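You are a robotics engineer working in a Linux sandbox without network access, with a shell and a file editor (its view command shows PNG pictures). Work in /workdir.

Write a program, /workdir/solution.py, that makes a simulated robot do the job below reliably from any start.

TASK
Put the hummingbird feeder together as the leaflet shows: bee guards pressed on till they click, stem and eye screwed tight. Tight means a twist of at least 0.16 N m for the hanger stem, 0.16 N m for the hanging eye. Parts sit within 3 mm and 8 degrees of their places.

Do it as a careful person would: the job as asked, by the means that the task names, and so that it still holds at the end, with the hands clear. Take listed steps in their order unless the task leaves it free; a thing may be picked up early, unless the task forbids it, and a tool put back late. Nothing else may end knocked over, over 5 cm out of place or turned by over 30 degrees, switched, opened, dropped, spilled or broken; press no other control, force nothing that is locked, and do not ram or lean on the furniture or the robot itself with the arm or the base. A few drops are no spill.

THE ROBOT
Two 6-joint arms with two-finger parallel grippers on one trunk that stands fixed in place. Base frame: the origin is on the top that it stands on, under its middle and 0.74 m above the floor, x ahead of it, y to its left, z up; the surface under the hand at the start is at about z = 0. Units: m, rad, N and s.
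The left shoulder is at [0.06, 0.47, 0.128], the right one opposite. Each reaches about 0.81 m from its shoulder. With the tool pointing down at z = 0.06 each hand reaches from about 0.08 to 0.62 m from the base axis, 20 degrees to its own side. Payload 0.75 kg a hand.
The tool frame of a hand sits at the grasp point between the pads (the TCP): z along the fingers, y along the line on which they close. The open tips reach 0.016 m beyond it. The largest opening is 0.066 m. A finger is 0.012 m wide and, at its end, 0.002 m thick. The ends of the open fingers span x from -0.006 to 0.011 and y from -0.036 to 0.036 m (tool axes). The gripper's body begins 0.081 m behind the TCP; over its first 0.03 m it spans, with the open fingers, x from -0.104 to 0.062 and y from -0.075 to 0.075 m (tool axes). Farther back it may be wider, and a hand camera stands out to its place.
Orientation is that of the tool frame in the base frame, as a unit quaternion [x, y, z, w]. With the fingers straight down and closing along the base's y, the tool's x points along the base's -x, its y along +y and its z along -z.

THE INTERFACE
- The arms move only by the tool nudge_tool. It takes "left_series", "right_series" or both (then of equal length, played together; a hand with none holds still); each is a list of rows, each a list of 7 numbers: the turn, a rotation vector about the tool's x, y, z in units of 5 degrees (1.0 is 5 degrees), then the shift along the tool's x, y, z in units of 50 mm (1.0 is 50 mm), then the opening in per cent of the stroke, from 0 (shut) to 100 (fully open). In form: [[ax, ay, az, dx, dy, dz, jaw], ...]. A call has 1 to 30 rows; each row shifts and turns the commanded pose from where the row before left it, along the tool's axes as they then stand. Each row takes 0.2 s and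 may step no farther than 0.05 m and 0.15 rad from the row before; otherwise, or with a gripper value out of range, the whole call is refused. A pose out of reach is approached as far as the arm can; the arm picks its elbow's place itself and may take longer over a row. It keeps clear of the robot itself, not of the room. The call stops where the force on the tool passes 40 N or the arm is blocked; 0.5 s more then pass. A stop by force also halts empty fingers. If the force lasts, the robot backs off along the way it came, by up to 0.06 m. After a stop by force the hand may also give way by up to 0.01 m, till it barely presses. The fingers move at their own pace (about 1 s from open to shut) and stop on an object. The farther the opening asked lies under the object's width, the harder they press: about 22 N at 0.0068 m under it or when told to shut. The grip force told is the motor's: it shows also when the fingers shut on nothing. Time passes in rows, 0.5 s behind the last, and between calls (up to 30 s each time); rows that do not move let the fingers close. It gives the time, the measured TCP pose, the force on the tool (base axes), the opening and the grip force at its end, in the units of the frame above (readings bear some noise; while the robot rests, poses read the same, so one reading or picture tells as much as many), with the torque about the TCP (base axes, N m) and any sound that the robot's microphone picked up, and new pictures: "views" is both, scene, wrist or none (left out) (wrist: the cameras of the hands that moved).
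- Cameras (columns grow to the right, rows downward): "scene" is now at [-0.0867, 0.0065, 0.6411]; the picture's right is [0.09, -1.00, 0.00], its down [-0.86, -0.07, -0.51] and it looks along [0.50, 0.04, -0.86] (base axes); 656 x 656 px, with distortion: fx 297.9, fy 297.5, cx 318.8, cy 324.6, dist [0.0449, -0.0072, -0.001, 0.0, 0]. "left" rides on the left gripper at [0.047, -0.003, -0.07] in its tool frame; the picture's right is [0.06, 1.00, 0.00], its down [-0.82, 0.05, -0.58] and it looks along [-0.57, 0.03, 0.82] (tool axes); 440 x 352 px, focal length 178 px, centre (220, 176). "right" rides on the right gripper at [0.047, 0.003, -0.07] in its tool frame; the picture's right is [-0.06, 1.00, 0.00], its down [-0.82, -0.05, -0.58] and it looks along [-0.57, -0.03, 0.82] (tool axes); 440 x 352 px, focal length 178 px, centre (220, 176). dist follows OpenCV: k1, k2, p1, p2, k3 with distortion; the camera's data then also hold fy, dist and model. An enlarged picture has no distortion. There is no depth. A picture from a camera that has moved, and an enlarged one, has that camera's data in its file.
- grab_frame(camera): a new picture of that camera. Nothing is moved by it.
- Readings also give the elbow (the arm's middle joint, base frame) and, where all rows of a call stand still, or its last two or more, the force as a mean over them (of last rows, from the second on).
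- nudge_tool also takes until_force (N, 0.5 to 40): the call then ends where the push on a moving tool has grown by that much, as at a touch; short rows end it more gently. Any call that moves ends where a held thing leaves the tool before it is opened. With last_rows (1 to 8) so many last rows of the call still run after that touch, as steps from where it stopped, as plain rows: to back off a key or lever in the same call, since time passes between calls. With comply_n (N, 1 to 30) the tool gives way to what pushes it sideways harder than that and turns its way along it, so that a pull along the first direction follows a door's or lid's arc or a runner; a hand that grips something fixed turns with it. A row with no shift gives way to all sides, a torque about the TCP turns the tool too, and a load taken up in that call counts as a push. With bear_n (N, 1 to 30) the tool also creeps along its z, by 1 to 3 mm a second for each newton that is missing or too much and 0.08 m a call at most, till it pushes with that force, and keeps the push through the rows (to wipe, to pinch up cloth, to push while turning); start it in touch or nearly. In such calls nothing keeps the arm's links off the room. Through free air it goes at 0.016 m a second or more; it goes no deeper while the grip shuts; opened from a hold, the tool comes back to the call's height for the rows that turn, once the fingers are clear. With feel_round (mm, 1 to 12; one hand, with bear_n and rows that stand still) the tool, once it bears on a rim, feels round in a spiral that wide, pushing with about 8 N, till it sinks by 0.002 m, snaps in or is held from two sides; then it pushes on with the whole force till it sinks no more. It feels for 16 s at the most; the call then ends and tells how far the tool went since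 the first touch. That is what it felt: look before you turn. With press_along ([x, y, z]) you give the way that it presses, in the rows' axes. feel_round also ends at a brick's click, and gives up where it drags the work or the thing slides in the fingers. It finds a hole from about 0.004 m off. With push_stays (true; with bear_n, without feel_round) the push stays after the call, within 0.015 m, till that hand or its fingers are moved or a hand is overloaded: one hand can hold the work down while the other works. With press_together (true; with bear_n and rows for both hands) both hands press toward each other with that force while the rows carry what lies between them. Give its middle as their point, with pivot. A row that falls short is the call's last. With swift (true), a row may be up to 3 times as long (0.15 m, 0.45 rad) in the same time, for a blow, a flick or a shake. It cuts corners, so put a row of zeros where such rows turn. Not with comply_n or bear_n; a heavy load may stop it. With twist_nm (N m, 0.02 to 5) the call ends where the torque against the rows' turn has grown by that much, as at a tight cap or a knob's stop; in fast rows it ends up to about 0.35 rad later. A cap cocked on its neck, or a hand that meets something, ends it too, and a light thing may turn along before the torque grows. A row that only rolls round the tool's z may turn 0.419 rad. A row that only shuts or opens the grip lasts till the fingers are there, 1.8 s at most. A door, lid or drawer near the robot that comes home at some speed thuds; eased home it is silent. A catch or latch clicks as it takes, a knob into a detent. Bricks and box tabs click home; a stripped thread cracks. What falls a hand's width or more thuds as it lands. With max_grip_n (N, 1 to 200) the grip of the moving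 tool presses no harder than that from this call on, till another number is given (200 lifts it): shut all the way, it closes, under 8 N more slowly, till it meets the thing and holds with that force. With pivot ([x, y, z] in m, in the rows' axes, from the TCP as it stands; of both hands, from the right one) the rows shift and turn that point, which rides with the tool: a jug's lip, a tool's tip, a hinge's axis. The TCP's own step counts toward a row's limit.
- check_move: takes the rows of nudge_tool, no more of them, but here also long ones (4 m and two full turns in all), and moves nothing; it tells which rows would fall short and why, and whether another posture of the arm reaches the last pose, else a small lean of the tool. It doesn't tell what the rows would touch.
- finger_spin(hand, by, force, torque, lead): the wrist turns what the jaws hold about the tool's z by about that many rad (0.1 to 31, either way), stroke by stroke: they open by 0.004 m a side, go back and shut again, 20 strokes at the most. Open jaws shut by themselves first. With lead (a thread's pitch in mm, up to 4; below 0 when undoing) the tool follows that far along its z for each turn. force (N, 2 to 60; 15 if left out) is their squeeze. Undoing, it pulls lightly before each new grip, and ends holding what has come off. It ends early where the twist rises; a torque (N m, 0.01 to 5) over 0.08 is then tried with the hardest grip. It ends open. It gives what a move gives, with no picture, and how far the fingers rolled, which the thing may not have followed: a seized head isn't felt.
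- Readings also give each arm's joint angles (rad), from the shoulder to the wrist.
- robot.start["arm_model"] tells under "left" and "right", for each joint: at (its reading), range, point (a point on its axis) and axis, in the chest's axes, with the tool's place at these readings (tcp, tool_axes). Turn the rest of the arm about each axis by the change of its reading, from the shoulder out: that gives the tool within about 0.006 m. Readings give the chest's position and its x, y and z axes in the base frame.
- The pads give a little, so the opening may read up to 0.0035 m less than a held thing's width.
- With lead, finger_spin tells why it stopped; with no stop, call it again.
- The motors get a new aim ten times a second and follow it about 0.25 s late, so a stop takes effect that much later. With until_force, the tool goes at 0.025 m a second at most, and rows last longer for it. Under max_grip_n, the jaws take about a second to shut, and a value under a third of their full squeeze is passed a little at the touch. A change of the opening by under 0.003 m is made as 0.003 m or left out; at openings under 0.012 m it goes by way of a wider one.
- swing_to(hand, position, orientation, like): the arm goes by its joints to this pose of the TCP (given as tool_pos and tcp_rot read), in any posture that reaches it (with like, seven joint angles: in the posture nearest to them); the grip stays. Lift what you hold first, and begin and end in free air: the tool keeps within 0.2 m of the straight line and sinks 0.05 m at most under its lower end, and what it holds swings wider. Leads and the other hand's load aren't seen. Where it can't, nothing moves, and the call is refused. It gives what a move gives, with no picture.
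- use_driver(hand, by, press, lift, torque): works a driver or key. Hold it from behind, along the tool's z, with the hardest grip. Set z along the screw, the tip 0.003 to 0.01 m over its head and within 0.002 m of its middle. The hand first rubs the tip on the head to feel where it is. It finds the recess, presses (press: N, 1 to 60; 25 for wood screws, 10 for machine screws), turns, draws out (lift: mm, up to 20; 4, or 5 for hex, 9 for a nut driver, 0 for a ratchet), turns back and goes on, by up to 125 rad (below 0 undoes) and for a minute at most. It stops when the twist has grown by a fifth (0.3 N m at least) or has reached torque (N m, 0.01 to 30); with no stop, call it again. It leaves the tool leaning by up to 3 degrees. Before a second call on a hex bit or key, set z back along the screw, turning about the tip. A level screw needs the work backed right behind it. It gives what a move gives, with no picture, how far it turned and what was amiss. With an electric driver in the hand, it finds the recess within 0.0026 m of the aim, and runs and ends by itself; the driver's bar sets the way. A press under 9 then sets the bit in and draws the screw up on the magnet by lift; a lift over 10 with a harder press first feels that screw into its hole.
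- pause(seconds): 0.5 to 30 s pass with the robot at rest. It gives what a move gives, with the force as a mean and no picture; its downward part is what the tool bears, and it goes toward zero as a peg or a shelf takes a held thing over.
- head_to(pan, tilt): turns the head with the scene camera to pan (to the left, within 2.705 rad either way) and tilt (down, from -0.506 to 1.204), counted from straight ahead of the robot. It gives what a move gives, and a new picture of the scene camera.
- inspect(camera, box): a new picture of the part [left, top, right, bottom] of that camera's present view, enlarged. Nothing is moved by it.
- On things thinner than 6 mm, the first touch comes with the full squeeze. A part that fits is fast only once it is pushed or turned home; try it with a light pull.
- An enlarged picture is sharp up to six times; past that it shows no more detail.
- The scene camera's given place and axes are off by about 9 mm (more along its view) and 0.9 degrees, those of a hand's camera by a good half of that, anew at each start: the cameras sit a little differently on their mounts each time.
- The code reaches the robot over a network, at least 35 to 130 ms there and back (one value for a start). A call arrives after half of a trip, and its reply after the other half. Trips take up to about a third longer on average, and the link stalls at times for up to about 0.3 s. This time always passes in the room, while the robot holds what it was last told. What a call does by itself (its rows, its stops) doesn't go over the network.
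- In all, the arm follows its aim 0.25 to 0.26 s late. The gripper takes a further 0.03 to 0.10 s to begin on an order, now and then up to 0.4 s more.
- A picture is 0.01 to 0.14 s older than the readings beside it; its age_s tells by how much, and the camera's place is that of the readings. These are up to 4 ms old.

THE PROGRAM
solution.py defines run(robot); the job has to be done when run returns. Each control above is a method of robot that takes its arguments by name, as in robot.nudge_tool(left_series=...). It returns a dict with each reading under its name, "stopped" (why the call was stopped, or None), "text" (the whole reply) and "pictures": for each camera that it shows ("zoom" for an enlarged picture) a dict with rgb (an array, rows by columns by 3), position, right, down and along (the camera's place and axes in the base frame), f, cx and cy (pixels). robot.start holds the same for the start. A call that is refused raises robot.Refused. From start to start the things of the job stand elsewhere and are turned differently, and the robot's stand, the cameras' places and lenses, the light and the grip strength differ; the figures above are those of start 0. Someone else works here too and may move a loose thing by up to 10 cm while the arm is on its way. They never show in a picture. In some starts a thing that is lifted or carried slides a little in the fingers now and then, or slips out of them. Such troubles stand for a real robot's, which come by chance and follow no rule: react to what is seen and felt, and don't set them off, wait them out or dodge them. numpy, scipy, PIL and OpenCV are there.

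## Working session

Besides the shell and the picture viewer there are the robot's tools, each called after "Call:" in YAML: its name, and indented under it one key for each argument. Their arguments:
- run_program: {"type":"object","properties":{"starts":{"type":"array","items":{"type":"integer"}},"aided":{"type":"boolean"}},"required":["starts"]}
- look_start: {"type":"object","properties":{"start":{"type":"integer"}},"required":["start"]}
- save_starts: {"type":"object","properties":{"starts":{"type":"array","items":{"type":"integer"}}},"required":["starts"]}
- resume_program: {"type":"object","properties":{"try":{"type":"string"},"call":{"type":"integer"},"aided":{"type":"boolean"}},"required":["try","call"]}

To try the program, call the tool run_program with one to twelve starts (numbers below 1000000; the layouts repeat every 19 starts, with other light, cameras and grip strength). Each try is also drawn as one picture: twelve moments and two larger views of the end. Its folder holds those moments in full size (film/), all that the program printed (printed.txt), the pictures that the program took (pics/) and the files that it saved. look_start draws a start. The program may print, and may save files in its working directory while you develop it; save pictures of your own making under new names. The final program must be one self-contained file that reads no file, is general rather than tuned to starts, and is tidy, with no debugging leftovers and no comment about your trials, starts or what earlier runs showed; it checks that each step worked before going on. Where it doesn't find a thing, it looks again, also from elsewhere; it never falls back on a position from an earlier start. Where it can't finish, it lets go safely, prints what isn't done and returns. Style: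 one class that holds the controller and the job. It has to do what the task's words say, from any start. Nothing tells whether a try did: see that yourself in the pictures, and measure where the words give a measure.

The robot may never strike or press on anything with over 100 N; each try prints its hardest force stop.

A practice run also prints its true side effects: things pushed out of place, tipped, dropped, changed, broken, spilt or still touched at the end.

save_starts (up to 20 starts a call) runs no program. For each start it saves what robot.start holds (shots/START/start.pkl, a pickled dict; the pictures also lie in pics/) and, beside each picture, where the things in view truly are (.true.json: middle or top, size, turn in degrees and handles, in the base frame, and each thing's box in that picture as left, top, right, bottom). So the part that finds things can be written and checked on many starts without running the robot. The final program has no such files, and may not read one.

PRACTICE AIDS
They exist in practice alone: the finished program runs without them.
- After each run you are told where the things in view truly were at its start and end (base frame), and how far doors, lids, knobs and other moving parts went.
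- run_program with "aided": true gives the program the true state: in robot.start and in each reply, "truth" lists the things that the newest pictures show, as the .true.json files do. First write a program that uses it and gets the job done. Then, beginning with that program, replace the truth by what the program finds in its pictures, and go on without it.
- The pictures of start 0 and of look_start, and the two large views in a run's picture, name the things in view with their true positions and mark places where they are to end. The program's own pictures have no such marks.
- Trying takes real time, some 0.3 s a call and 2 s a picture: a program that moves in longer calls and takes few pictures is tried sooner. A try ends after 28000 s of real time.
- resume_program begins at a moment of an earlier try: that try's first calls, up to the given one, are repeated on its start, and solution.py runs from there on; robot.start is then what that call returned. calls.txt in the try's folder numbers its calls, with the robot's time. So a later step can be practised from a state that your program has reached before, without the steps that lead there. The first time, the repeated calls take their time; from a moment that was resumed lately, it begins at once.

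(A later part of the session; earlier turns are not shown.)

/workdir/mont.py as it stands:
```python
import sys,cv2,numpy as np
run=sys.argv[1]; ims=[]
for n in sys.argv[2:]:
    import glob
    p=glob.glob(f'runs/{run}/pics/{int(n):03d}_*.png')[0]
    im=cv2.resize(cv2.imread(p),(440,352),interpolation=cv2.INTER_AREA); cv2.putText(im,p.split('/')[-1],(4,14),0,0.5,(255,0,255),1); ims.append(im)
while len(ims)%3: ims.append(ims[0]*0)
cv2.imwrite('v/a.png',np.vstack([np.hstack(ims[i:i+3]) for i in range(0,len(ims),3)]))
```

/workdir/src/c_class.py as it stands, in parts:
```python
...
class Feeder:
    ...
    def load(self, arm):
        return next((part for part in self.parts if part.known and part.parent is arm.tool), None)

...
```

Call:
run_program:
  starts: [224,225,226,227,228,229,230,231,232,233,234,235]

```text
start 224: the program ran to its end; ended at 1143 s after 728 calls; force stops 0; side effects: none; picture: runs/041_start224/film.png
truly, at the start (base frame, m): feeder dish middle [0.258, 0.178, 0.032], turned 167.0 degrees; feeder cover middle [0.285, 0.453, 0.014], turned -23.0 degrees; feeder flower middle [0.217, -0.038, 0.008], turned 59.0 degrees; feeder flower middle [0.33, -0.155, 0.008], turned -92.0 degrees; feeder flower middle [0.328, 0.002, 0.008], turned 127.0 degrees; feeder flower middle [0.395, -0.183, 0.008], turned -35.0 degrees; feeder flower middle [0.327, -0.267, 0.008], turned 66.0 degrees; ant moat middle [0.102, -0.065, 0.012], turned -126.0 degrees; bee guard middle [0.392, -0.086, 0.008], turned -113.0 degrees; bee guard middle [0.257, -0.231, 0.008], turned -173.0 degrees; bee guard middle [0.427, 0.141, 0.008], turned 149.0 degrees; bee guard middle [0.391, -0.287, 0.008], turned -1.0 degrees; bee guard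 middle [0.352, -0.056, 0.008], turned -51.0 degrees; hanger stem middle [0.122, 0.236, 0.01], turned 170.0 degrees; hanging eye middle [0.49, 0.147, 0.008], turned 164.0 degrees; hummingbird feeder leaflet middle [0.614, -0.224, 0.133], turned -87.0 degrees
truly, at the end (base frame, m): feeder cover middle [0.235, 0.01, 0.044], turned -164.0 degrees; feeder flower middle [0.281, -0.026, 0.041], turned -164.0 degrees; feeder flower middle [0.219, 0.066, 0.041], turned 125.0 degrees; feeder flower middle [0.216, -0.045, 0.041], turned -92.0 degrees; feeder flower middle [0.178, 0.012, 0.041], turned -93.0 degrees; feeder flower middle [0.283, 0.042, 0.041], turned -93.0 degrees; ant moat middle [0.235, 0.011, 0.118], turned 30.0 degrees; bee guard middle [0.219, 0.066, 0.057], turned 34.0 degrees; bee guard middle [0.283, 0.043, 0.057], turned -40.0 degrees; bee guard middle [0.281, -0.025, 0.057], turned -97.0 degrees; bee guard middle [0.177, 0.012, 0.057], turned -114.0 degrees; bee guard middle [0.216, -0.044, 0.057], turned 98.0 degrees; hanger stem middle [0.236, 0.01, 0.096], turned -173.0 degrees; hanging eye middle [0.236, 0.01, 0.155], turned -145.0 degrees; hummingbird feeder leaflet middle [0.614, -0.224, 0.133], turned -87.0 degrees
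Setback: the dish has slipped out of the fingers
Setback: the guard has slipped out of the fingers
Setback: the guard has slipped out of the fingers
Setback: the guard isn't as it was seen
The feeder is put together.

start 225: the program ran to its end; ended at 1003 s after 638 calls; force stops 0; side effects: none; picture: runs/041_start225/film.png
truly, at the start (base frame, m): feeder dish middle [0.298, 0.162, 0.032], turned -159.0 degrees; feeder cover middle [0.307, 0.436, 0.014], turned 60.0 degrees; feeder flower middle [0.283, -0.06, 0.008], turned -134.0 degrees; feeder flower middle [0.113, -0.255, 0.008], turned 141.0 degrees; feeder flower middle [0.422, -0.287, 0.008], turned 23.0 degrees; feeder flower middle [0.302, -0.142, 0.008], turned 45.0 degrees; feeder flower middle [0.5, -0.066, 0.008], turned -35.0 degrees; ant moat middle [0.111, 0.095, 0.012], turned -51.0 degrees; bee guard middle [0.421, -0.019, 0.008], turned -6.0 degrees; bee guard middle [0.133, -0.187, 0.008], turned -11.0 degrees; bee guard middle [0.48, 0.118, 0.008], turned 59.0 degrees; bee guard middle [0.364, -0.193, 0.008], turned -89.0 degrees; bee guard middle [0.076, -0.101, 0.008], turned 49.0 degrees; hanger stem middle [0.376, -0.009, 0.01], turned -79.0 degrees; hanging eye middle [0.18, -0.119, 0.008], turned 150.0 degrees; hummingbird feeder leaflet middle [0.654, -0.133, 0.133], turned -92.0 degrees
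truly, at the end (base frame, m): feeder cover middle [0.221, 0.01, 0.044], turned 30.0 degrees; feeder flower middle [0.277, 0.022, 0.041], turned -114.0 degrees; feeder flower middle [0.25, -0.04, 0.041], turned 172.0 degrees; feeder flower middle [0.182, -0.033, 0.041], turned 101.0 degrees; feeder flower middle [0.168, 0.034, 0.041], turned -41.0 degrees; feeder flower middle [0.227, 0.068, 0.041], turned -114.0 degrees; ant moat middle [0.22, 0.011, 0.118], turned -111.0 degrees; bee guard middle [0.25, -0.04, 0.057], turned 141.0 degrees; bee guard middle [0.168, 0.034, 0.057], turned -22.0 degrees; bee guard middle [0.227, 0.068, 0.057], turned 36.0 degrees; bee guard middle [0.182, -0.033, 0.057], turned -138.0 degrees; bee guard middle [0.278, 0.022, 0.057], turned -107.0 degrees; hanger stem middle [0.22, 0.01, 0.096], turned 116.0 degrees; hanging eye middle [0.22, 0.01, 0.155], turned 158.0 degrees
Setback: the eye has slipped out of the fingers
Setback: the cover isn't seen in the hand
Setback: the guard has slipped out of the fingers
Setback: the guard isn't as it was seen
Setback: the moat has slipped out of the fingers
The feeder is put together.

start 226: the program ran to its end; ended at 932 s after 616 calls; force stops 0; side effects: none; picture: runs/041_start226/film.png
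truly, at the start (base frame, m): feeder dish middle [0.21, 0.048, 0.032], turned -79.0 degrees; feeder cover middle [0.282, 0.372, 0.014], turned 2.0 degrees; feeder flower middle [0.355, 0.037, 0.008], turned 13.0 degrees; feeder flower middle [0.456, -0.24, 0.008], turned 179.0 degrees; feeder flower middle [0.139, -0.128, 0.008], turned 105.0 degrees; feeder flower middle [0.413, -0.102, 0.008], turned 152.0 degrees; feeder flower middle [0.34, -0.316, 0.008], turned -6.0 degrees; ant moat middle [0.44, 0.213, 0.012], turned -165.0 degrees; bee guard middle [0.303, -0.105, 0.008], turned -53.0 degrees; bee guard middle [0.464, 0.025, 0.008], turned 163.0 degrees; bee guard middle [0.404, -0.211, 0.008], turned -27.0 degrees; bee guard middle [0.483, -0.365, 0.008], turned 117.0 degrees; bee guard middle [0.376, -0.029, 0.008], turned 58.0 degrees; hanger stem middle [0.403, 0.116, 0.01], turned 25.0 degrees; hanging eye middle [0.559, 0.139, 0.008], turned -166.0 degrees; hummingbird feeder leaflet middle [0.709, -0.199, 0.133], turned -89.0 degrees
truly, at the end (base frame, m): feeder cover middle [0.236, 0.01, 0.044], turned 126.0 degrees; feeder flower middle [0.218, -0.045, 0.041], turned -162.0 degrees; feeder flower middle [0.219, 0.066, 0.041], turned -20.0 degrees; feeder flower middle [0.179, 0.011, 0.041], turned 125.0 degrees; feeder flower middle [0.283, 0.044, 0.041], turned -22.0 degrees; feeder flower middle [0.283, -0.024, 0.041], turned 126.0 degrees; ant moat middle [0.238, 0.009, 0.118], turned 136.0 degrees; bee guard middle [0.284, 0.044, 0.057], turned 147.0 degrees; bee guard middle [0.218, -0.045, 0.057], turned 63.0 degrees; bee guard middle [0.178, 0.011, 0.057], turned -168.0 degrees; bee guard middle [0.283, -0.024, 0.057], turned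 -91.0 degrees; bee guard middle [0.219, 0.066, 0.057], turned -40.0 degrees; hanger stem middle [0.237, 0.01, 0.096], turned -152.0 degrees; hanging eye middle [0.237, 0.01, 0.155], turned 159.0 degrees
Setback: this arm can't bring the flower to its place
Setback: this arm can't bring the flower to its place
The feeder is put together.

start 227: the program ran to its end; ended at 864 s after 573 calls; force stops 0; side effects: none; picture: runs/041_start227/film.png
truly, at the start (base frame, m): feeder dish middle [0.242, 0.106, 0.032], turned -176.0 degrees; feeder cover middle [0.41, 0.404, 0.014], turned 31.0 degrees; feeder flower middle [0.329, -0.121, 0.008], turned -5.0 degrees; feeder flower middle [0.242, -0.091, 0.008], turned -105.0 degrees; feeder flower middle [0.292, -0.285, 0.008], turned -56.0 degrees; feeder flower middle [0.376, 0.103, 0.008], turned 99.0 degrees; feeder flower middle [0.455, 0.062, 0.008], turned 104.0 degrees; ant moat middle [0.493, 0.161, 0.012], turned 40.0 degrees; bee guard middle [0.086, -0.002, 0.008], turned 14.0 degrees; bee guard middle [0.333, -0.059, 0.008], turned 163.0 degrees; bee guard middle [0.46, -0.207, 0.008], turned -94.0 degrees; bee guard middle [0.228, -0.263, 0.008], turned 65.0 degrees; bee guard middle [0.417, -0.017, 0.008], turned 62.0 degrees; hanger stem middle [0.484, -0.046, 0.01], turned -137.0 degrees; hanging eye middle [0.383, -0.222, 0.008], turned -65.0 degrees; hummingbird feeder leaflet middle [0.683, -0.204, 0.133], turned -94.0 degrees
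truly, at the end (base frame, m): feeder cover middle [0.204, 0.019, 0.044], turned -27.0 degrees; feeder flower middle [0.245, -0.022, 0.041], turned -28.0 degrees; feeder flower middle [0.177, -0.032, 0.041], turned -100.0 degrees; feeder flower middle [0.147, 0.029, 0.041], turned -100.0 degrees; feeder flower middle [0.195, 0.077, 0.041], turned -26.0 degrees; feeder flower middle [0.256, 0.045, 0.041], turned -98.0 degrees; ant moat middle [0.204, 0.019, 0.118], turned -48.0 degrees; bee guard middle [0.195, 0.076, 0.057], turned -109.0 degrees; bee guard middle [0.177, -0.033, 0.057], turned 84.0 degrees; bee guard middle [0.147, 0.028, 0.057], turned 134.0 degrees; bee guard middle [0.256, 0.045, 0.057], turned -121.0 degrees; bee guard middle [0.245, -0.022, 0.057], turned -8.0 degrees; hanger stem middle [0.205, 0.019, 0.096], turned -101.0 degrees; hanging eye middle [0.205, 0.019, 0.155], turned -47.0 degrees
The feeder is put together.

start 228: the program ran to its end; ended at 842 s after 546 calls; force stops 0; side effects: none; picture: runs/041_start228/film.png
truly, at the start (base frame, m): feeder dish middle [0.252, 0.021, 0.032], turned -129.0 degrees; feeder cover middle [0.306, 0.296, 0.014], turned -171.0 degrees; feeder flower middle [0.46, -0.256, 0.008], turned 16.0 degrees; feeder flower middle [0.5, -0.053, 0.008], turned -91.0 degrees; feeder flower middle [0.062, -0.091, 0.008], turned -105.0 degrees; feeder flower middle [0.368, -0.228, 0.008], turned 55.0 degrees; feeder flower middle [0.434, 0.032, 0.008], turned -47.0 degrees; ant moat middle [0.579, 0.007, 0.012], turned -152.0 degrees; bee guard middle [0.411, -0.177, 0.008], turned -137.0 degrees; bee guard middle [0.477, 0.13, 0.008], turned -136.0 degrees; bee guard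 middle [0.431, 0.144, 0.008], turned 34.0 degrees; bee guard middle [0.282, -0.19, 0.008], turned -135.0 degrees; bee guard middle [0.424, -0.094, 0.008], turned 68.0 degrees; hanger stem middle [0.604, 0.112, 0.01], turned 145.0 degrees; hanging eye middle [0.37, -0.347, 0.008], turned 109.0 degrees; hummingbird feeder leaflet middle [0.652, -0.274, 0.133], turned -89.0 degrees
truly, at the end (base frame, m): feeder cover middle [0.22, -0.007, 0.044], turned 12.0 degrees; feeder flower middle [0.244, 0.046, 0.041], turned -60.0 degrees; feeder flower middle [0.277, -0.013, 0.041], turned -133.0 degrees; feeder flower middle [0.169, -0.036, 0.041], turned -59.0 degrees; feeder flower middle [0.177, 0.032, 0.041], turned 11.0 degrees; feeder flower middle [0.232, -0.064, 0.041], turned 12.0 degrees; ant moat middle [0.218, -0.007, 0.118], turned -135.0 degrees; bee guard middle [0.169, -0.036, 0.057], turned 126.0 degrees; bee guard middle [0.232, -0.064, 0.057], turned 67.0 degrees; bee guard middle [0.277, -0.013, 0.057], turned 161.0 degrees; bee guard middle [0.243, 0.046, 0.057], turned 63.0 degrees; bee guard middle [0.177, 0.032, 0.057], turned -99.0 degrees; hanger stem middle [0.219, -0.006, 0.096], turned 167.0 degrees; hanging eye middle [0.219, -0.006, 0.155], turned 151.0 degrees; hummingbird feeder leaflet middle [0.652, -0.274, 0.133], turned -89.0 degrees
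The feeder is put together.

start 229: the program ran to its end; ended at 908 s after 600 calls; force stops 0; side effects: none; picture: runs/041_start229/film.png
truly, at the start (base frame, m): feeder dish middle [0.484, 0.037, 0.032], turned -90.0 degrees; feeder cover middle [0.356, 0.422, 0.014], turned 1.0 degrees; feeder flower middle [0.282, -0.17, 0.008], turned -166.0 degrees; feeder flower middle [0.427, -0.309, 0.008], turned 108.0 degrees; feeder flower middle [0.283, 0.084, 0.008], turned -64.0 degrees; feeder flower middle [0.251, -0.324, 0.008], turned 144.0 degrees; feeder flower middle [0.491, -0.223, 0.008], turned -78.0 degrees; ant moat middle [0.338, -0.096, 0.012], turned 157.0 degrees; bee guard middle [0.406, -0.129, 0.008], turned -11.0 degrees; bee guard middle [0.268, -0.231, 0.008], turned 26.0 degrees; bee guard middle [0.23, 0.112, 0.008], turned -17.0 degrees; bee guard middle [0.478, -0.173, 0.008], turned -83.0 degrees; bee guard middle [0.343, -0.257, 0.008], turned -151.0 degrees; hanger stem middle [0.318, 0.213, 0.01], turned -101.0 degrees; hanging eye middle [0.324, -0.001, 0.008], turned 37.0 degrees; hummingbird feeder leaflet middle [0.704, -0.09, 0.133], turned -91.0 degrees
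truly, at the end (base frame, m): feeder cover middle [0.226, -0.009, 0.044], turned 150.0 degrees; feeder flower middle [0.254, 0.041, 0.041], turned 8.0 degrees; feeder flower middle [0.187, 0.033, 0.041], turned 77.0 degrees; feeder flower middle [0.282, -0.021, 0.041], turned -137.0 degrees; feeder flower middle [0.233, -0.067, 0.041], turned 150.0 degrees; feeder flower middle [0.174, -0.033, 0.041], turned -67.0 degrees; ant moat middle [0.227, -0.008, 0.118], turned -43.0 degrees; bee guard middle [0.173, -0.033, 0.057], turned -153.0 degrees; bee guard middle [0.283, -0.021, 0.057], turned 161.0 degrees; bee guard middle [0.232, -0.067, 0.057], turned 119.0 degrees; bee guard middle [0.187, 0.034, 0.057], turned 74.0 degrees; bee guard middle [0.254, 0.041, 0.057], turned 5.0 degrees; hanger stem middle [0.227, -0.009, 0.096], turned 82.0 degrees; hanging eye middle [0.227, -0.009, 0.155], turned 114.0 degrees
Setback: the moat has slipped out of the fingers
Setback: the cover has slipped out of the fingers
Setback: the flower has slipped out of the fingers
Setback: the flower isn't as it was seen
The feeder is put together.

start 230: the program ran to its end; ended at 834 s after 544 calls; force stops 0; side effects: none; picture: runs/041_start230/film.png
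truly, at the start (base frame, m): feeder dish middle [0.38, 0.05, 0.032], turned -90.0 degrees; feeder cover middle [0.456, 0.381, 0.014], turned 174.0 degrees; feeder flower middle [0.527, 0.001, 0.008], turned 49.0 degrees; feeder flower middle [0.265, 0.067, 0.008], turned 79.0 degrees; feeder flower middle [0.182, -0.126, 0.008], turned -103.0 degrees; feeder flower middle [0.301, -0.432, 0.008], turned 22.0 degrees; feeder flower middle [0.238, -0.179, 0.008], turned 8.0 degrees; ant moat middle [0.349, 0.219, 0.012], turned 85.0 degrees; bee guard middle [0.247, -0.022, 0.008], turned -25.0 degrees; bee guard middle [0.417, 0.212, 0.008], turned -112.0 degrees; bee guard middle [0.231, -0.091, 0.008], turned -145.0 degrees; bee guard middle [0.44, -0.248, 0.008], turned 132.0 degrees; bee guard middle [0.357, -0.117, 0.008], turned 96.0 degrees; hanger stem middle [0.519, 0.08, 0.01], turned 170.0 degrees; hanging eye middle [0.614, 0.152, 0.008], turned -79.0 degrees; hummingbird feeder leaflet middle [0.622, -0.33, 0.133], turned -91.0 degrees
truly, at the end (base frame, m): feeder cover middle [0.245, -0.001, 0.044], turned 24.0 degrees; feeder flower middle [0.258, 0.055, 0.041], turned -50.0 degrees; feeder flower middle [0.203, -0.04, 0.041], turned -121.0 degrees; feeder flower middle [0.195, 0.028, 0.041], turned -48.0 degrees; feeder flower middle [0.269, -0.054, 0.041], turned 23.0 degrees; ant moat middle [0.245, -0.002, 0.118], turned -33.0 degrees; bee guard middle [0.258, 0.056, 0.057], turned -14.0 degrees; bee guard middle [0.195, 0.028, 0.057], turned -145.0 degrees; bee guard middle [0.269, -0.054, 0.057], turned 125.0 degrees; bee guard middle [0.202, -0.039, 0.057], turned 76.0 degrees; hanger stem middle [0.245, -0.001, 0.096], turned 158.0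 degrees; hanging eye middle [0.245, -0.001, 0.155], turned 13.0 degrees; hummingbird feeder leaflet middle [0.622, -0.33, 0.133], turned -91.0 degrees
The feeder is put together.

start 231: the program ran to its end; ended at 946 s after 621 calls; force stops 0; side effects: none; picture: runs/041_start231/film.png
truly, at the start (base frame, m): feeder dish middle [0.332, 0.174, 0.032], turned 123.0 degrees; feeder cover middle [0.447, 0.443, 0.014], turned -89.0 degrees; feeder flower middle [0.368, -0.161, 0.008], turned -20.0 degrees; feeder flower middle [0.469, -0.318, 0.008], turned 38.0 degrees; feeder flower middle [0.061, -0.246, 0.008], turned 102.0 degrees; feeder flower middle [0.208, -0.28, 0.008], turned -76.0 degrees; feeder flower middle [0.264, -0.06, 0.008], turned 2.0 degrees; ant moat middle [0.454, -0.01, 0.012], turned -33.0 degrees; bee guard middle [0.216, -0.031, 0.008], turned -165.0 degrees; bee guard middle [0.41, -0.249, 0.008], turned -168.0 degrees; bee guard middle [0.262, 0.018, 0.008], turned -74.0 degrees; bee guard middle [0.288, -0.354, 0.008], turned -94.0 degrees; bee guard middle [0.046, -0.121, 0.008], turned 98.0 degrees; hanger stem middle [0.55, 0.254, 0.01], turned -55.0 degrees; hanging eye middle [0.238, -0.21, 0.008], turned 59.0 degrees; hummingbird feeder leaflet middle [0.623, -0.234, 0.133], turned -85.0 degrees
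truly, at the end (base frame, m): feeder cover middle [0.237, -0.002, 0.044], turned 66.0 degrees; feeder flower middle [0.208, 0.048, 0.041], turned -78.0 degrees; feeder flower middle [0.231, -0.06, 0.041], turned -78.0 degrees; feeder flower middle [0.276, 0.041, 0.041], turned -6.0 degrees; feeder flower middle [0.181, -0.014, 0.041], turned -78.0 degrees; feeder flower middle [0.29, -0.026, 0.041], turned 140.0 degrees; ant moat middle [0.236, -0.003, 0.118], turned -50.0 degrees; bee guard middle [0.276, 0.041, 0.057], turned -165.0 degrees; bee guard middle [0.208, 0.048, 0.057], turned -111.0 degrees; bee guard middle [0.29, -0.026, 0.057], turned -157.0 degrees; bee guard middle [0.18, -0.014, 0.057], turned -113.0 degrees; bee guard middle [0.231, -0.06, 0.057], turned -150.0 degrees; hanger stem middle [0.236, -0.003, 0.096], turned -93.0 degrees; hanging eye middle [0.236, -0.003, 0.155], turned 7.0 degrees; hummingbird feeder leaflet middle [0.623, -0.234, 0.133], turned -85.0 degrees
Setback: the flower isn't as it was seen
The feeder is put together.

start 232: the program ran to its end; ended at 805 s after 548 calls; force stops 0; side effects: none; picture: runs/041_start232/film.png
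truly, at the start (base frame, m): feeder dish middle [0.342, 0.068, 0.032], turned -96.0 degrees; feeder cover middle [0.335, 0.406, 0.014], turned 160.0 degrees; feeder flower middle [0.192, 0.23, 0.008], turned 14.0 degrees; feeder flower middle [0.197, -0.169, 0.008], turned 5.0 degrees; feeder flower middle [0.053, 0.077, 0.008], turned -123.0 degrees; feeder flower middle [0.132, -0.256, 0.008], turned -159.0 degrees; feeder flower middle [0.37, -0.168, 0.008], turned 30.0 degrees; ant moat middle [0.166, 0.072, 0.012], turned -178.0 degrees; bee guard middle [0.516, 0.115, 0.008], turned -131.0 degrees; bee guard middle [0.307, -0.153, 0.008], turned -50.0 degrees; bee guard middle [0.239, -0.101, 0.008], turned -51.0 degrees; bee guard middle [0.287, -0.088, 0.008], turned 31.0 degrees; bee guard middle [0.368, -0.087, 0.008], turned 130.0 degrees; hanger stem middle [0.568, 0.226, 0.01], turned 150.0 degrees; hanging eye middle [0.122, -0.16, 0.008], turned 43.0 degrees; hummingbird feeder leaflet middle [0.538, -0.256, 0.133], turned -94.0 degrees
truly, at the end (base frame, m): feeder cover middle [0.217, -0.002, 0.044], turned 133.0 degrees; feeder flower middle [0.259, 0.037, 0.041], turned -83.0 degrees; feeder flower middle [0.16, -0.009, 0.041], turned -83.0 degrees; feeder flower middle [0.268, -0.03, 0.041], turned 62.0 degrees; feeder flower middle [0.192, 0.05, 0.041], turned 62.0 degrees; feeder flower middle [0.206, -0.059, 0.041], turned -11.0 degrees; ant moat middle [0.217, -0.002, 0.118], turned 148.0 degrees; bee guard middle [0.259, 0.038, 0.057], turned -123.0 degrees; bee guard middle [0.206, -0.059, 0.057], turned -35.0 degrees; bee guard middle [0.159, -0.009, 0.057], turned -153.0 degrees; bee guard middle [0.192, 0.05, 0.057], turned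 -144.0 degrees; bee guard middle [0.268, -0.03, 0.057], turned 157.0 degrees; hanger stem middle [0.217, -0.003, 0.096], turned -19.0 degrees; hanging eye middle [0.217, -0.003, 0.155], turned 179.0 degrees; hummingbird feeder leaflet middle [0.538, -0.256, 0.133], turned -94.0 degrees
Setback: the dish has slipped out of the fingers
The feeder is put together.

start 233: the program ran to its end; ended at 872 s after 560 calls; force stops 0; side effects: none; picture: runs/041_start233/film.png
truly, at the start (base frame, m): feeder dish middle [0.388, 0.108, 0.032], turned 8.0 degrees; feeder cover middle [0.291, 0.463, 0.014], turned -64.0 degrees; feeder flower middle [0.209, -0.265, 0.008], turned 14.0 degrees; feeder flower middle [0.399, -0.173, 0.008], turned 119.0 degrees; feeder flower middle [0.069, -0.063, 0.008], turned 180.0 degrees; feeder flower middle [0.145, -0.227, 0.008], turned 83.0 degrees; feeder flower middle [0.147, 0.026, 0.008], turned -66.0 degrees; ant moat middle [0.338, 0.25, 0.012], turned -32.0 degrees; bee guard middle [0.086, -0.13, 0.008], turned 31.0 degrees; bee guard middle [0.319, -0.091, 0.008], turned -22.0 degrees; bee guard middle [0.269, 0.037, 0.008], turned -166.0 degrees; bee guard middle [0.239, 0.084, 0.008], turned 106.0 degrees; bee guard middle [0.322, -0.161, 0.008], turned -150.0 degrees; hanger stem middle [0.489, 0.343, 0.01], turned 68.0 degrees; hanging eye middle [0.289, -0.037, 0.008], turned -110.0 degrees; hummingbird feeder leaflet middle [0.616, -0.116, 0.133], turned -92.0 degrees
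truly, at the end (base frame, m): feeder cover middle [0.229, 0.005, 0.044], turned -174.0 degrees; feeder flower middle [0.282, 0.029, 0.041], turned 114.0 degrees; feeder flower middle [0.2, -0.045, 0.041], turned 113.0 degrees; feeder flower middle [0.173, 0.017, 0.041], turned -30.0 degrees; feeder flower middle [0.268, -0.038, 0.041], turned 113.0 degrees; feeder flower middle [0.223, 0.063, 0.041], turned 42.0 degrees; ant moat middle [0.228, 0.005, 0.118], turned -32.0 degrees; bee guard middle [0.268, -0.038, 0.057], turned 160.0 degrees; bee guard middle [0.172, 0.017, 0.057], turned 9.0 degrees; bee guard middle [0.282, 0.028, 0.057], turned 99.0 degrees; bee guard middle [0.223, 0.062, 0.057], turned -18.0 degrees; bee guard middle [0.2, -0.045, 0.057], turned 132.0 degrees; hanger stem middle [0.229, 0.005, 0.096], turned -152.0 degrees; hanging eye middle [0.229, 0.005, 0.155], turned 149.0 degrees
Setback: the hand hasn't got to its aim
The feeder is put together.

start 234: the program ran to its end; ended at 851 s after 535 calls; force stops 0; side effects: none; picture: runs/041_start234/film.png
truly, at the start (base frame, m): feeder dish middle [0.415, 0.118, 0.032], turned 0.0 degrees; feeder cover middle [0.326, 0.448, 0.014], turned 8.0 degrees; feeder flower middle [0.226, -0.082, 0.008], turned -110.0 degrees; feeder flower middle [0.108, -0.294, 0.008], turned 61.0 degrees; feeder flower middle [0.225, -0.011, 0.008], turned 16.0 degrees; feeder flower middle [0.355, -0.062, 0.008], turned -150.0 degrees; feeder flower middle [0.193, -0.171, 0.008], turned 9.0 degrees; ant moat middle [0.247, 0.168, 0.012], turned 96.0 degrees; bee guard middle [0.163, -0.251, 0.008], turned 177.0 degrees; bee guard middle [0.297, -0.144, 0.008], turned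 163.0 degrees; bee guard middle [0.383, -0.16, 0.008], turned -84.0 degrees; bee guard middle [0.071, 0.156, 0.008], turned -66.0 degrees; bee guard middle [0.386, -0.334, 0.008], turned 71.0 degrees; hanger stem middle [0.149, 0.259, 0.01], turned 160.0 degrees; hanging eye middle [0.293, 0.264, 0.008], turned -86.0 degrees; hummingbird feeder leaflet middle [0.653, -0.191, 0.133], turned -88.0 degrees
truly, at the end (base frame, m): feeder cover middle [0.238, -0.002, 0.044], turned -44.0 degrees; feeder flower middle [0.296, 0.007, 0.041], turned 102.0 degrees; feeder flower middle [0.246, 0.055, 0.041], turned 26.0 degrees; feeder flower middle [0.187, 0.023, 0.041], turned 172.0 degrees; feeder flower middle [0.265, -0.054, 0.041], turned 101.0 degrees; feeder flower middle [0.198, -0.044, 0.041], turned 27.0 degrees; ant moat middle [0.238, -0.003, 0.118], turned 71.0 degrees; bee guard middle [0.198, -0.044, 0.057], turned 164.0 degrees; bee guard middle [0.265, -0.054, 0.057], turned -134.0 degrees; bee guard middle [0.295, 0.008, 0.057], turned 3.0 degrees; bee guard middle [0.186, 0.023, 0.057], turned -125.0 degrees; bee guard middle [0.246, 0.055, 0.057], turned -65.0 degrees; hanger stem middle [0.238, -0.003, 0.096], turned 121.0 degrees; hanging eye middle [0.238, -0.003, 0.155], turned 109.0 degrees
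The feeder is put together.

start 235: the program ran to its end; ended at 852 s after 555 calls; force stops 0; side effects: none; picture: runs/041_start235/film.png
truly, at the start (base frame, m): feeder dish middle [0.467, 0.138, 0.032], turned 40.0 degrees; feeder cover middle [0.457, 0.406, 0.014], turned 105.0 degrees; feeder flower middle [0.409, -0.195, 0.008], turned -90.0 degrees; feeder flower middle [0.444, -0.063, 0.008], turned -13.0 degrees; feeder flower middle [0.313, -0.082, 0.008], turned -178.0 degrees; feeder flower middle [0.24, 0.031, 0.008], turned -93.0 degrees; feeder flower middle [0.485, -0.124, 0.008], turned -127.0 degrees; ant moat middle [0.128, 0.136, 0.012], turned 35.0 degrees; bee guard middle [0.341, -0.203, 0.008], turned -171.0 degrees; bee guard middle [0.269, 0.26, 0.008], turned 139.0 degrees; bee guard middle [0.273, -0.204, 0.008], turned -116.0 degrees; bee guard middle [0.315, 0.072, 0.008], turned 26.0 degrees; bee guard middle [0.171, -0.061, 0.008], turned -50.0 degrees; hanger stem middle [0.187, 0.314, 0.01], turned 144.0 degrees; hanging eye middle [0.352, -0.281, 0.008], turned -88.0 degrees
truly, at the end (base frame, m): feeder cover middle [0.214, -0.004, 0.044], turned -53.0 degrees; feeder flower middle [0.168, -0.038, 0.041], turned -128.0 degrees; feeder flower middle [0.272, -0.003, 0.041], turned -50.0 degrees; feeder flower middle [0.167, 0.03, 0.041], turned 163.0 degrees; feeder flower middle [0.231, 0.052, 0.041], turned 89.0 degrees; feeder flower middle [0.233, -0.059, 0.041], turned -127.0 degrees; ant moat middle [0.214, -0.004, 0.118], turned -44.0 degrees; bee guard middle [0.168, -0.038, 0.057], turned 100.0 degrees; bee guard middle [0.272, -0.003, 0.057], turned -50.0 degrees; bee guard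 middle [0.167, 0.03, 0.057], turned 121.0 degrees; bee guard middle [0.232, 0.052, 0.057], turned 130.0 degrees; bee guard middle [0.233, -0.059, 0.057], turned 96.0 degrees; hanger stem middle [0.215, -0.004, 0.096], turned 85.0 degrees; hanging eye middle [0.215, -0.004, 0.155], turned 175.0 degrees
Setback: the flower isn't as it was seen
The feeder is put together.
```

```bash
cd /workdir && L=$(ls runs/041_start230/pics/*.png | sed 's/.*\///; s/_.*//' | tail -12 | tr '\n' ' '); python3 mont.py 041_start230 $L; cp v/a.png v/b.png; grep -n head_to runs/041_start233/calls.txt; N=$(grep head_to runs/041_start233/calls.txt | sed -n 2p | awk '{print $1}'); sed -n "$((N-22)),$((N+4))p" runs/041_start233/calls.txt | awk '{printf "%s:%s:%s ", $1,$2,substr($4,1,5)}'; echo; ls runs/041_start233/pics/*scene.png
```

```text
5:5 9.3 s head_to
69:69 142.3 s head_to
558:558 871.2 s head_to
47:98.4:nudge 48:103.4:nudge 49:103.5:inspe 50:105.3:nudge 51:106.3:nudge 52:107.3:nudge 53:108.5:nudge 54:108.8:inspe 55:110.5:nudge 56:117.2:nudge 57:120.4:nudge 58:121.2:swing 59:122.9:nudge 60:125.0:nudge 61:125.1:inspe 62:126.7:nudge 63:128.1:nudge 64:129.3:nudge 65:131.1:nudge 66:132.7:nudge 67:139.4:nudge 68:141.2:nudge 69:142.3:head_ 70:146.5:nudge 71:146.6:inspe 72:148.4:nudge 73:149.6:nudge 
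runs/041_start233/pics/000_scene.png
runs/041_start233/pics/006_scene.png
runs/041_start233/pics/087_scene.png
runs/041_start233/pics/609_scene.png
```

View /workdir/v/b.png

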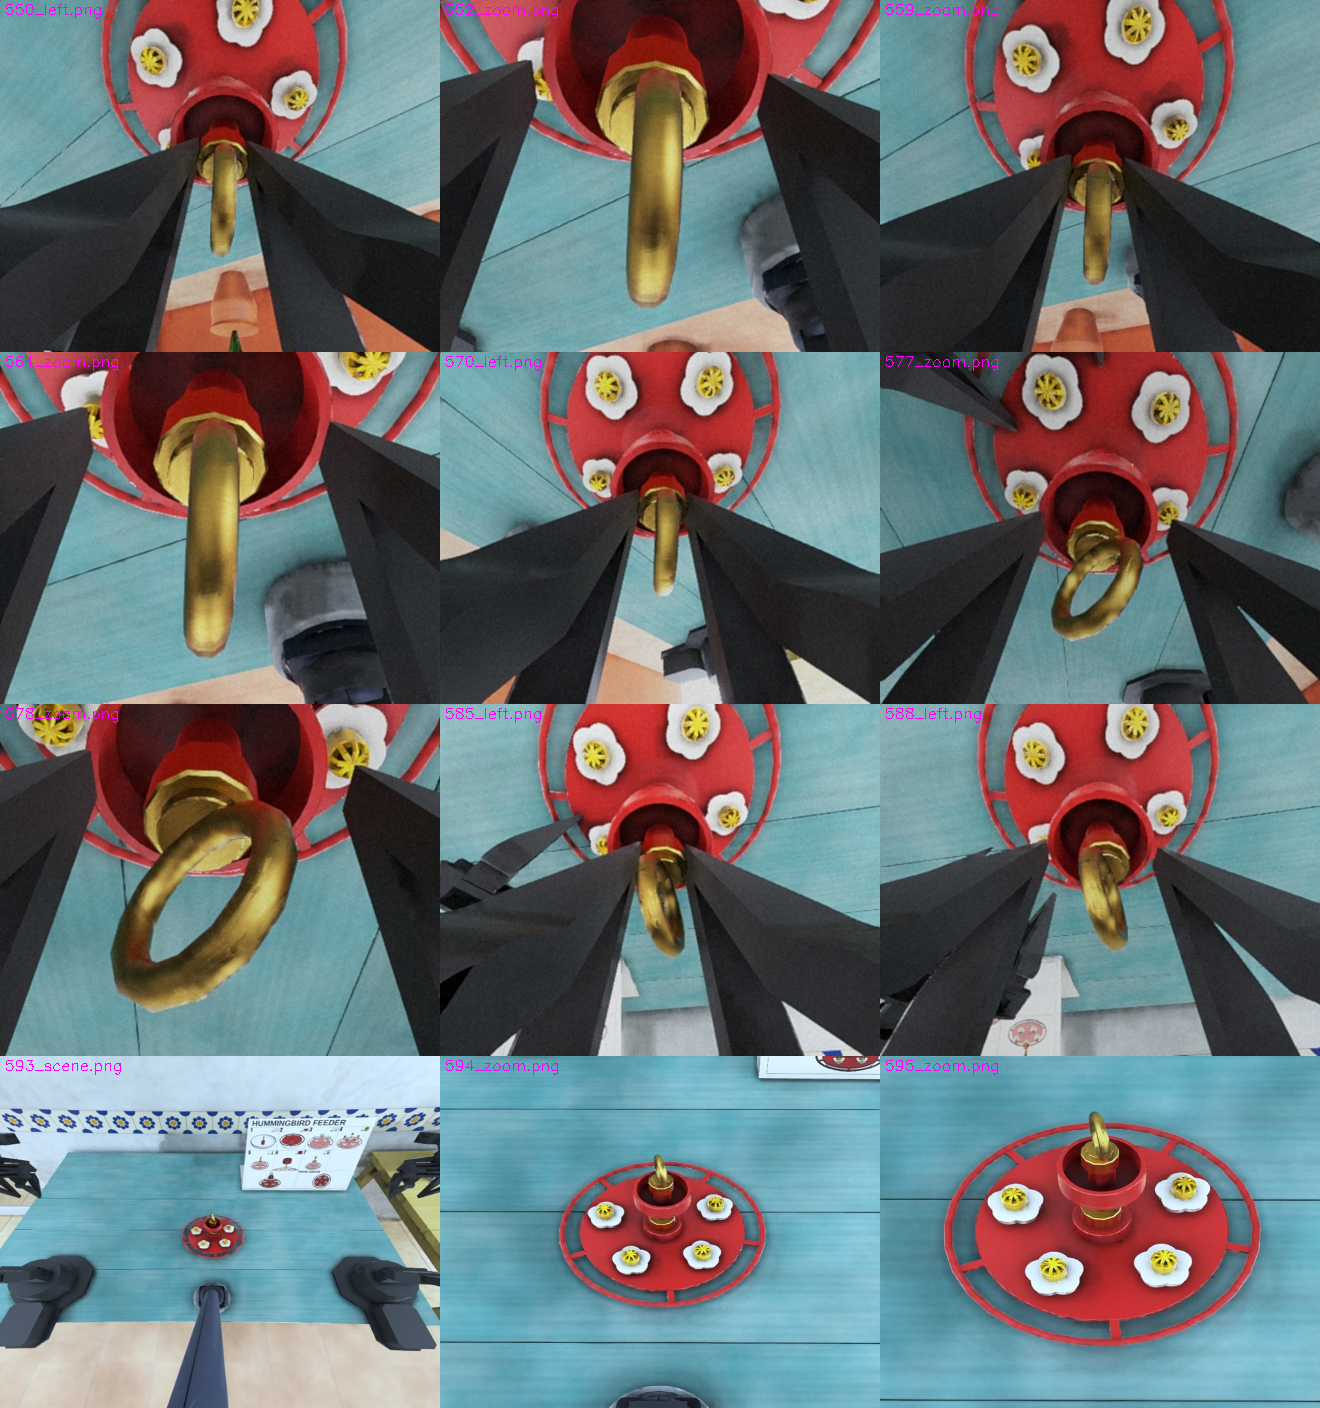

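```bash
cd /workdir && L=$(ls runs/041_start233/pics/*.png | sed 's/.*\///; s/_.*//' | awk '$1>=50 && $1<=92' | tr '\n' ' '); echo $L; python3 mont.py 041_start233 $L; python3 - <<'EOF'
import json,glob
for p in sorted(glob.glob('/workdir/runs/041_start233/pics/0[5-8]*.json')):
    d=json.load(open(p)); print(p[-14:],{k:d[k] for k in d if k in('position','along')})
EOF
```

```text
051 055 062 068 077 087 089 092
/051_zoom.json {'position': [0.1142, 0.0335, 0.0902], 'along': [0.5443, 0.1242, -0.8296]}
/055_zoom.json {'position': [0.2355, 0.2503, 0.1296], 'along': [-0.304, -0.4598, -0.8344]}
/062_zoom.json {'position': [0.0899, -0.0512, 0.1449], 'along': [-0.0523, 0.0518, -0.9973]}
/068_zoom.json {'position': [0.093, -0.0527, 0.1043], 'along': [-0.0677, 0.0358, -0.9971]}
/077_zoom.json {'position': [0.2877, -0.1805, 0.1341], 'along': [-0.0007, 0.0375, -0.9993]}
087_scene.json {'position': [-0.0873, -0.0, 0.6401], 'along': [0.496, -0.0005, -0.8683]}
/089_zoom.json {'position': [0.2327, 0.0353, 0.129], 'along': [0.519, 0.1905, -0.8333]}
```

```bash
cd /workdir && cmp solution.py runs/041_start235/solution.py && cmp solution.py runs/040_start212/solution.py && echo "solution.py is the tested file"; grep -n -E "^(import|from) " solution.py; grep -c "^class " solution.py; grep -n -E "open\(|pickle|truth|imwrite|np\.(load|save)" solution.py; cat runs/04[01]_start*/printed.txt | sed -E 's/the (dish|cover|flower|guard|stem|moat|eye)/the PART/' | sort | uniq -c; grep -l slipped runs/04[01]_start*/printed.txt | wc -l
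```

```text
solution.py is the tested file
7:from contextlib import suppress
8:from itertools import islice, product
9:from types import SimpleNamespace as Record
11:import cv2
12:import numpy as np
13:from scipy.spatial.distance import cdist
14:from scipy.spatial.transform import Rotation
1
      1 Setback: the PART doesn't get down to the table
     12 Setback: the PART has slipped out of the fingers
      9 Setback: the PART isn't as it was seen
      1 Setback: the PART isn't seen in the hand
      1 Setback: the hand hasn't got to its aim
      3 Setback: this arm can't bring the PART to its place
     24 The feeder is put together.
6
```

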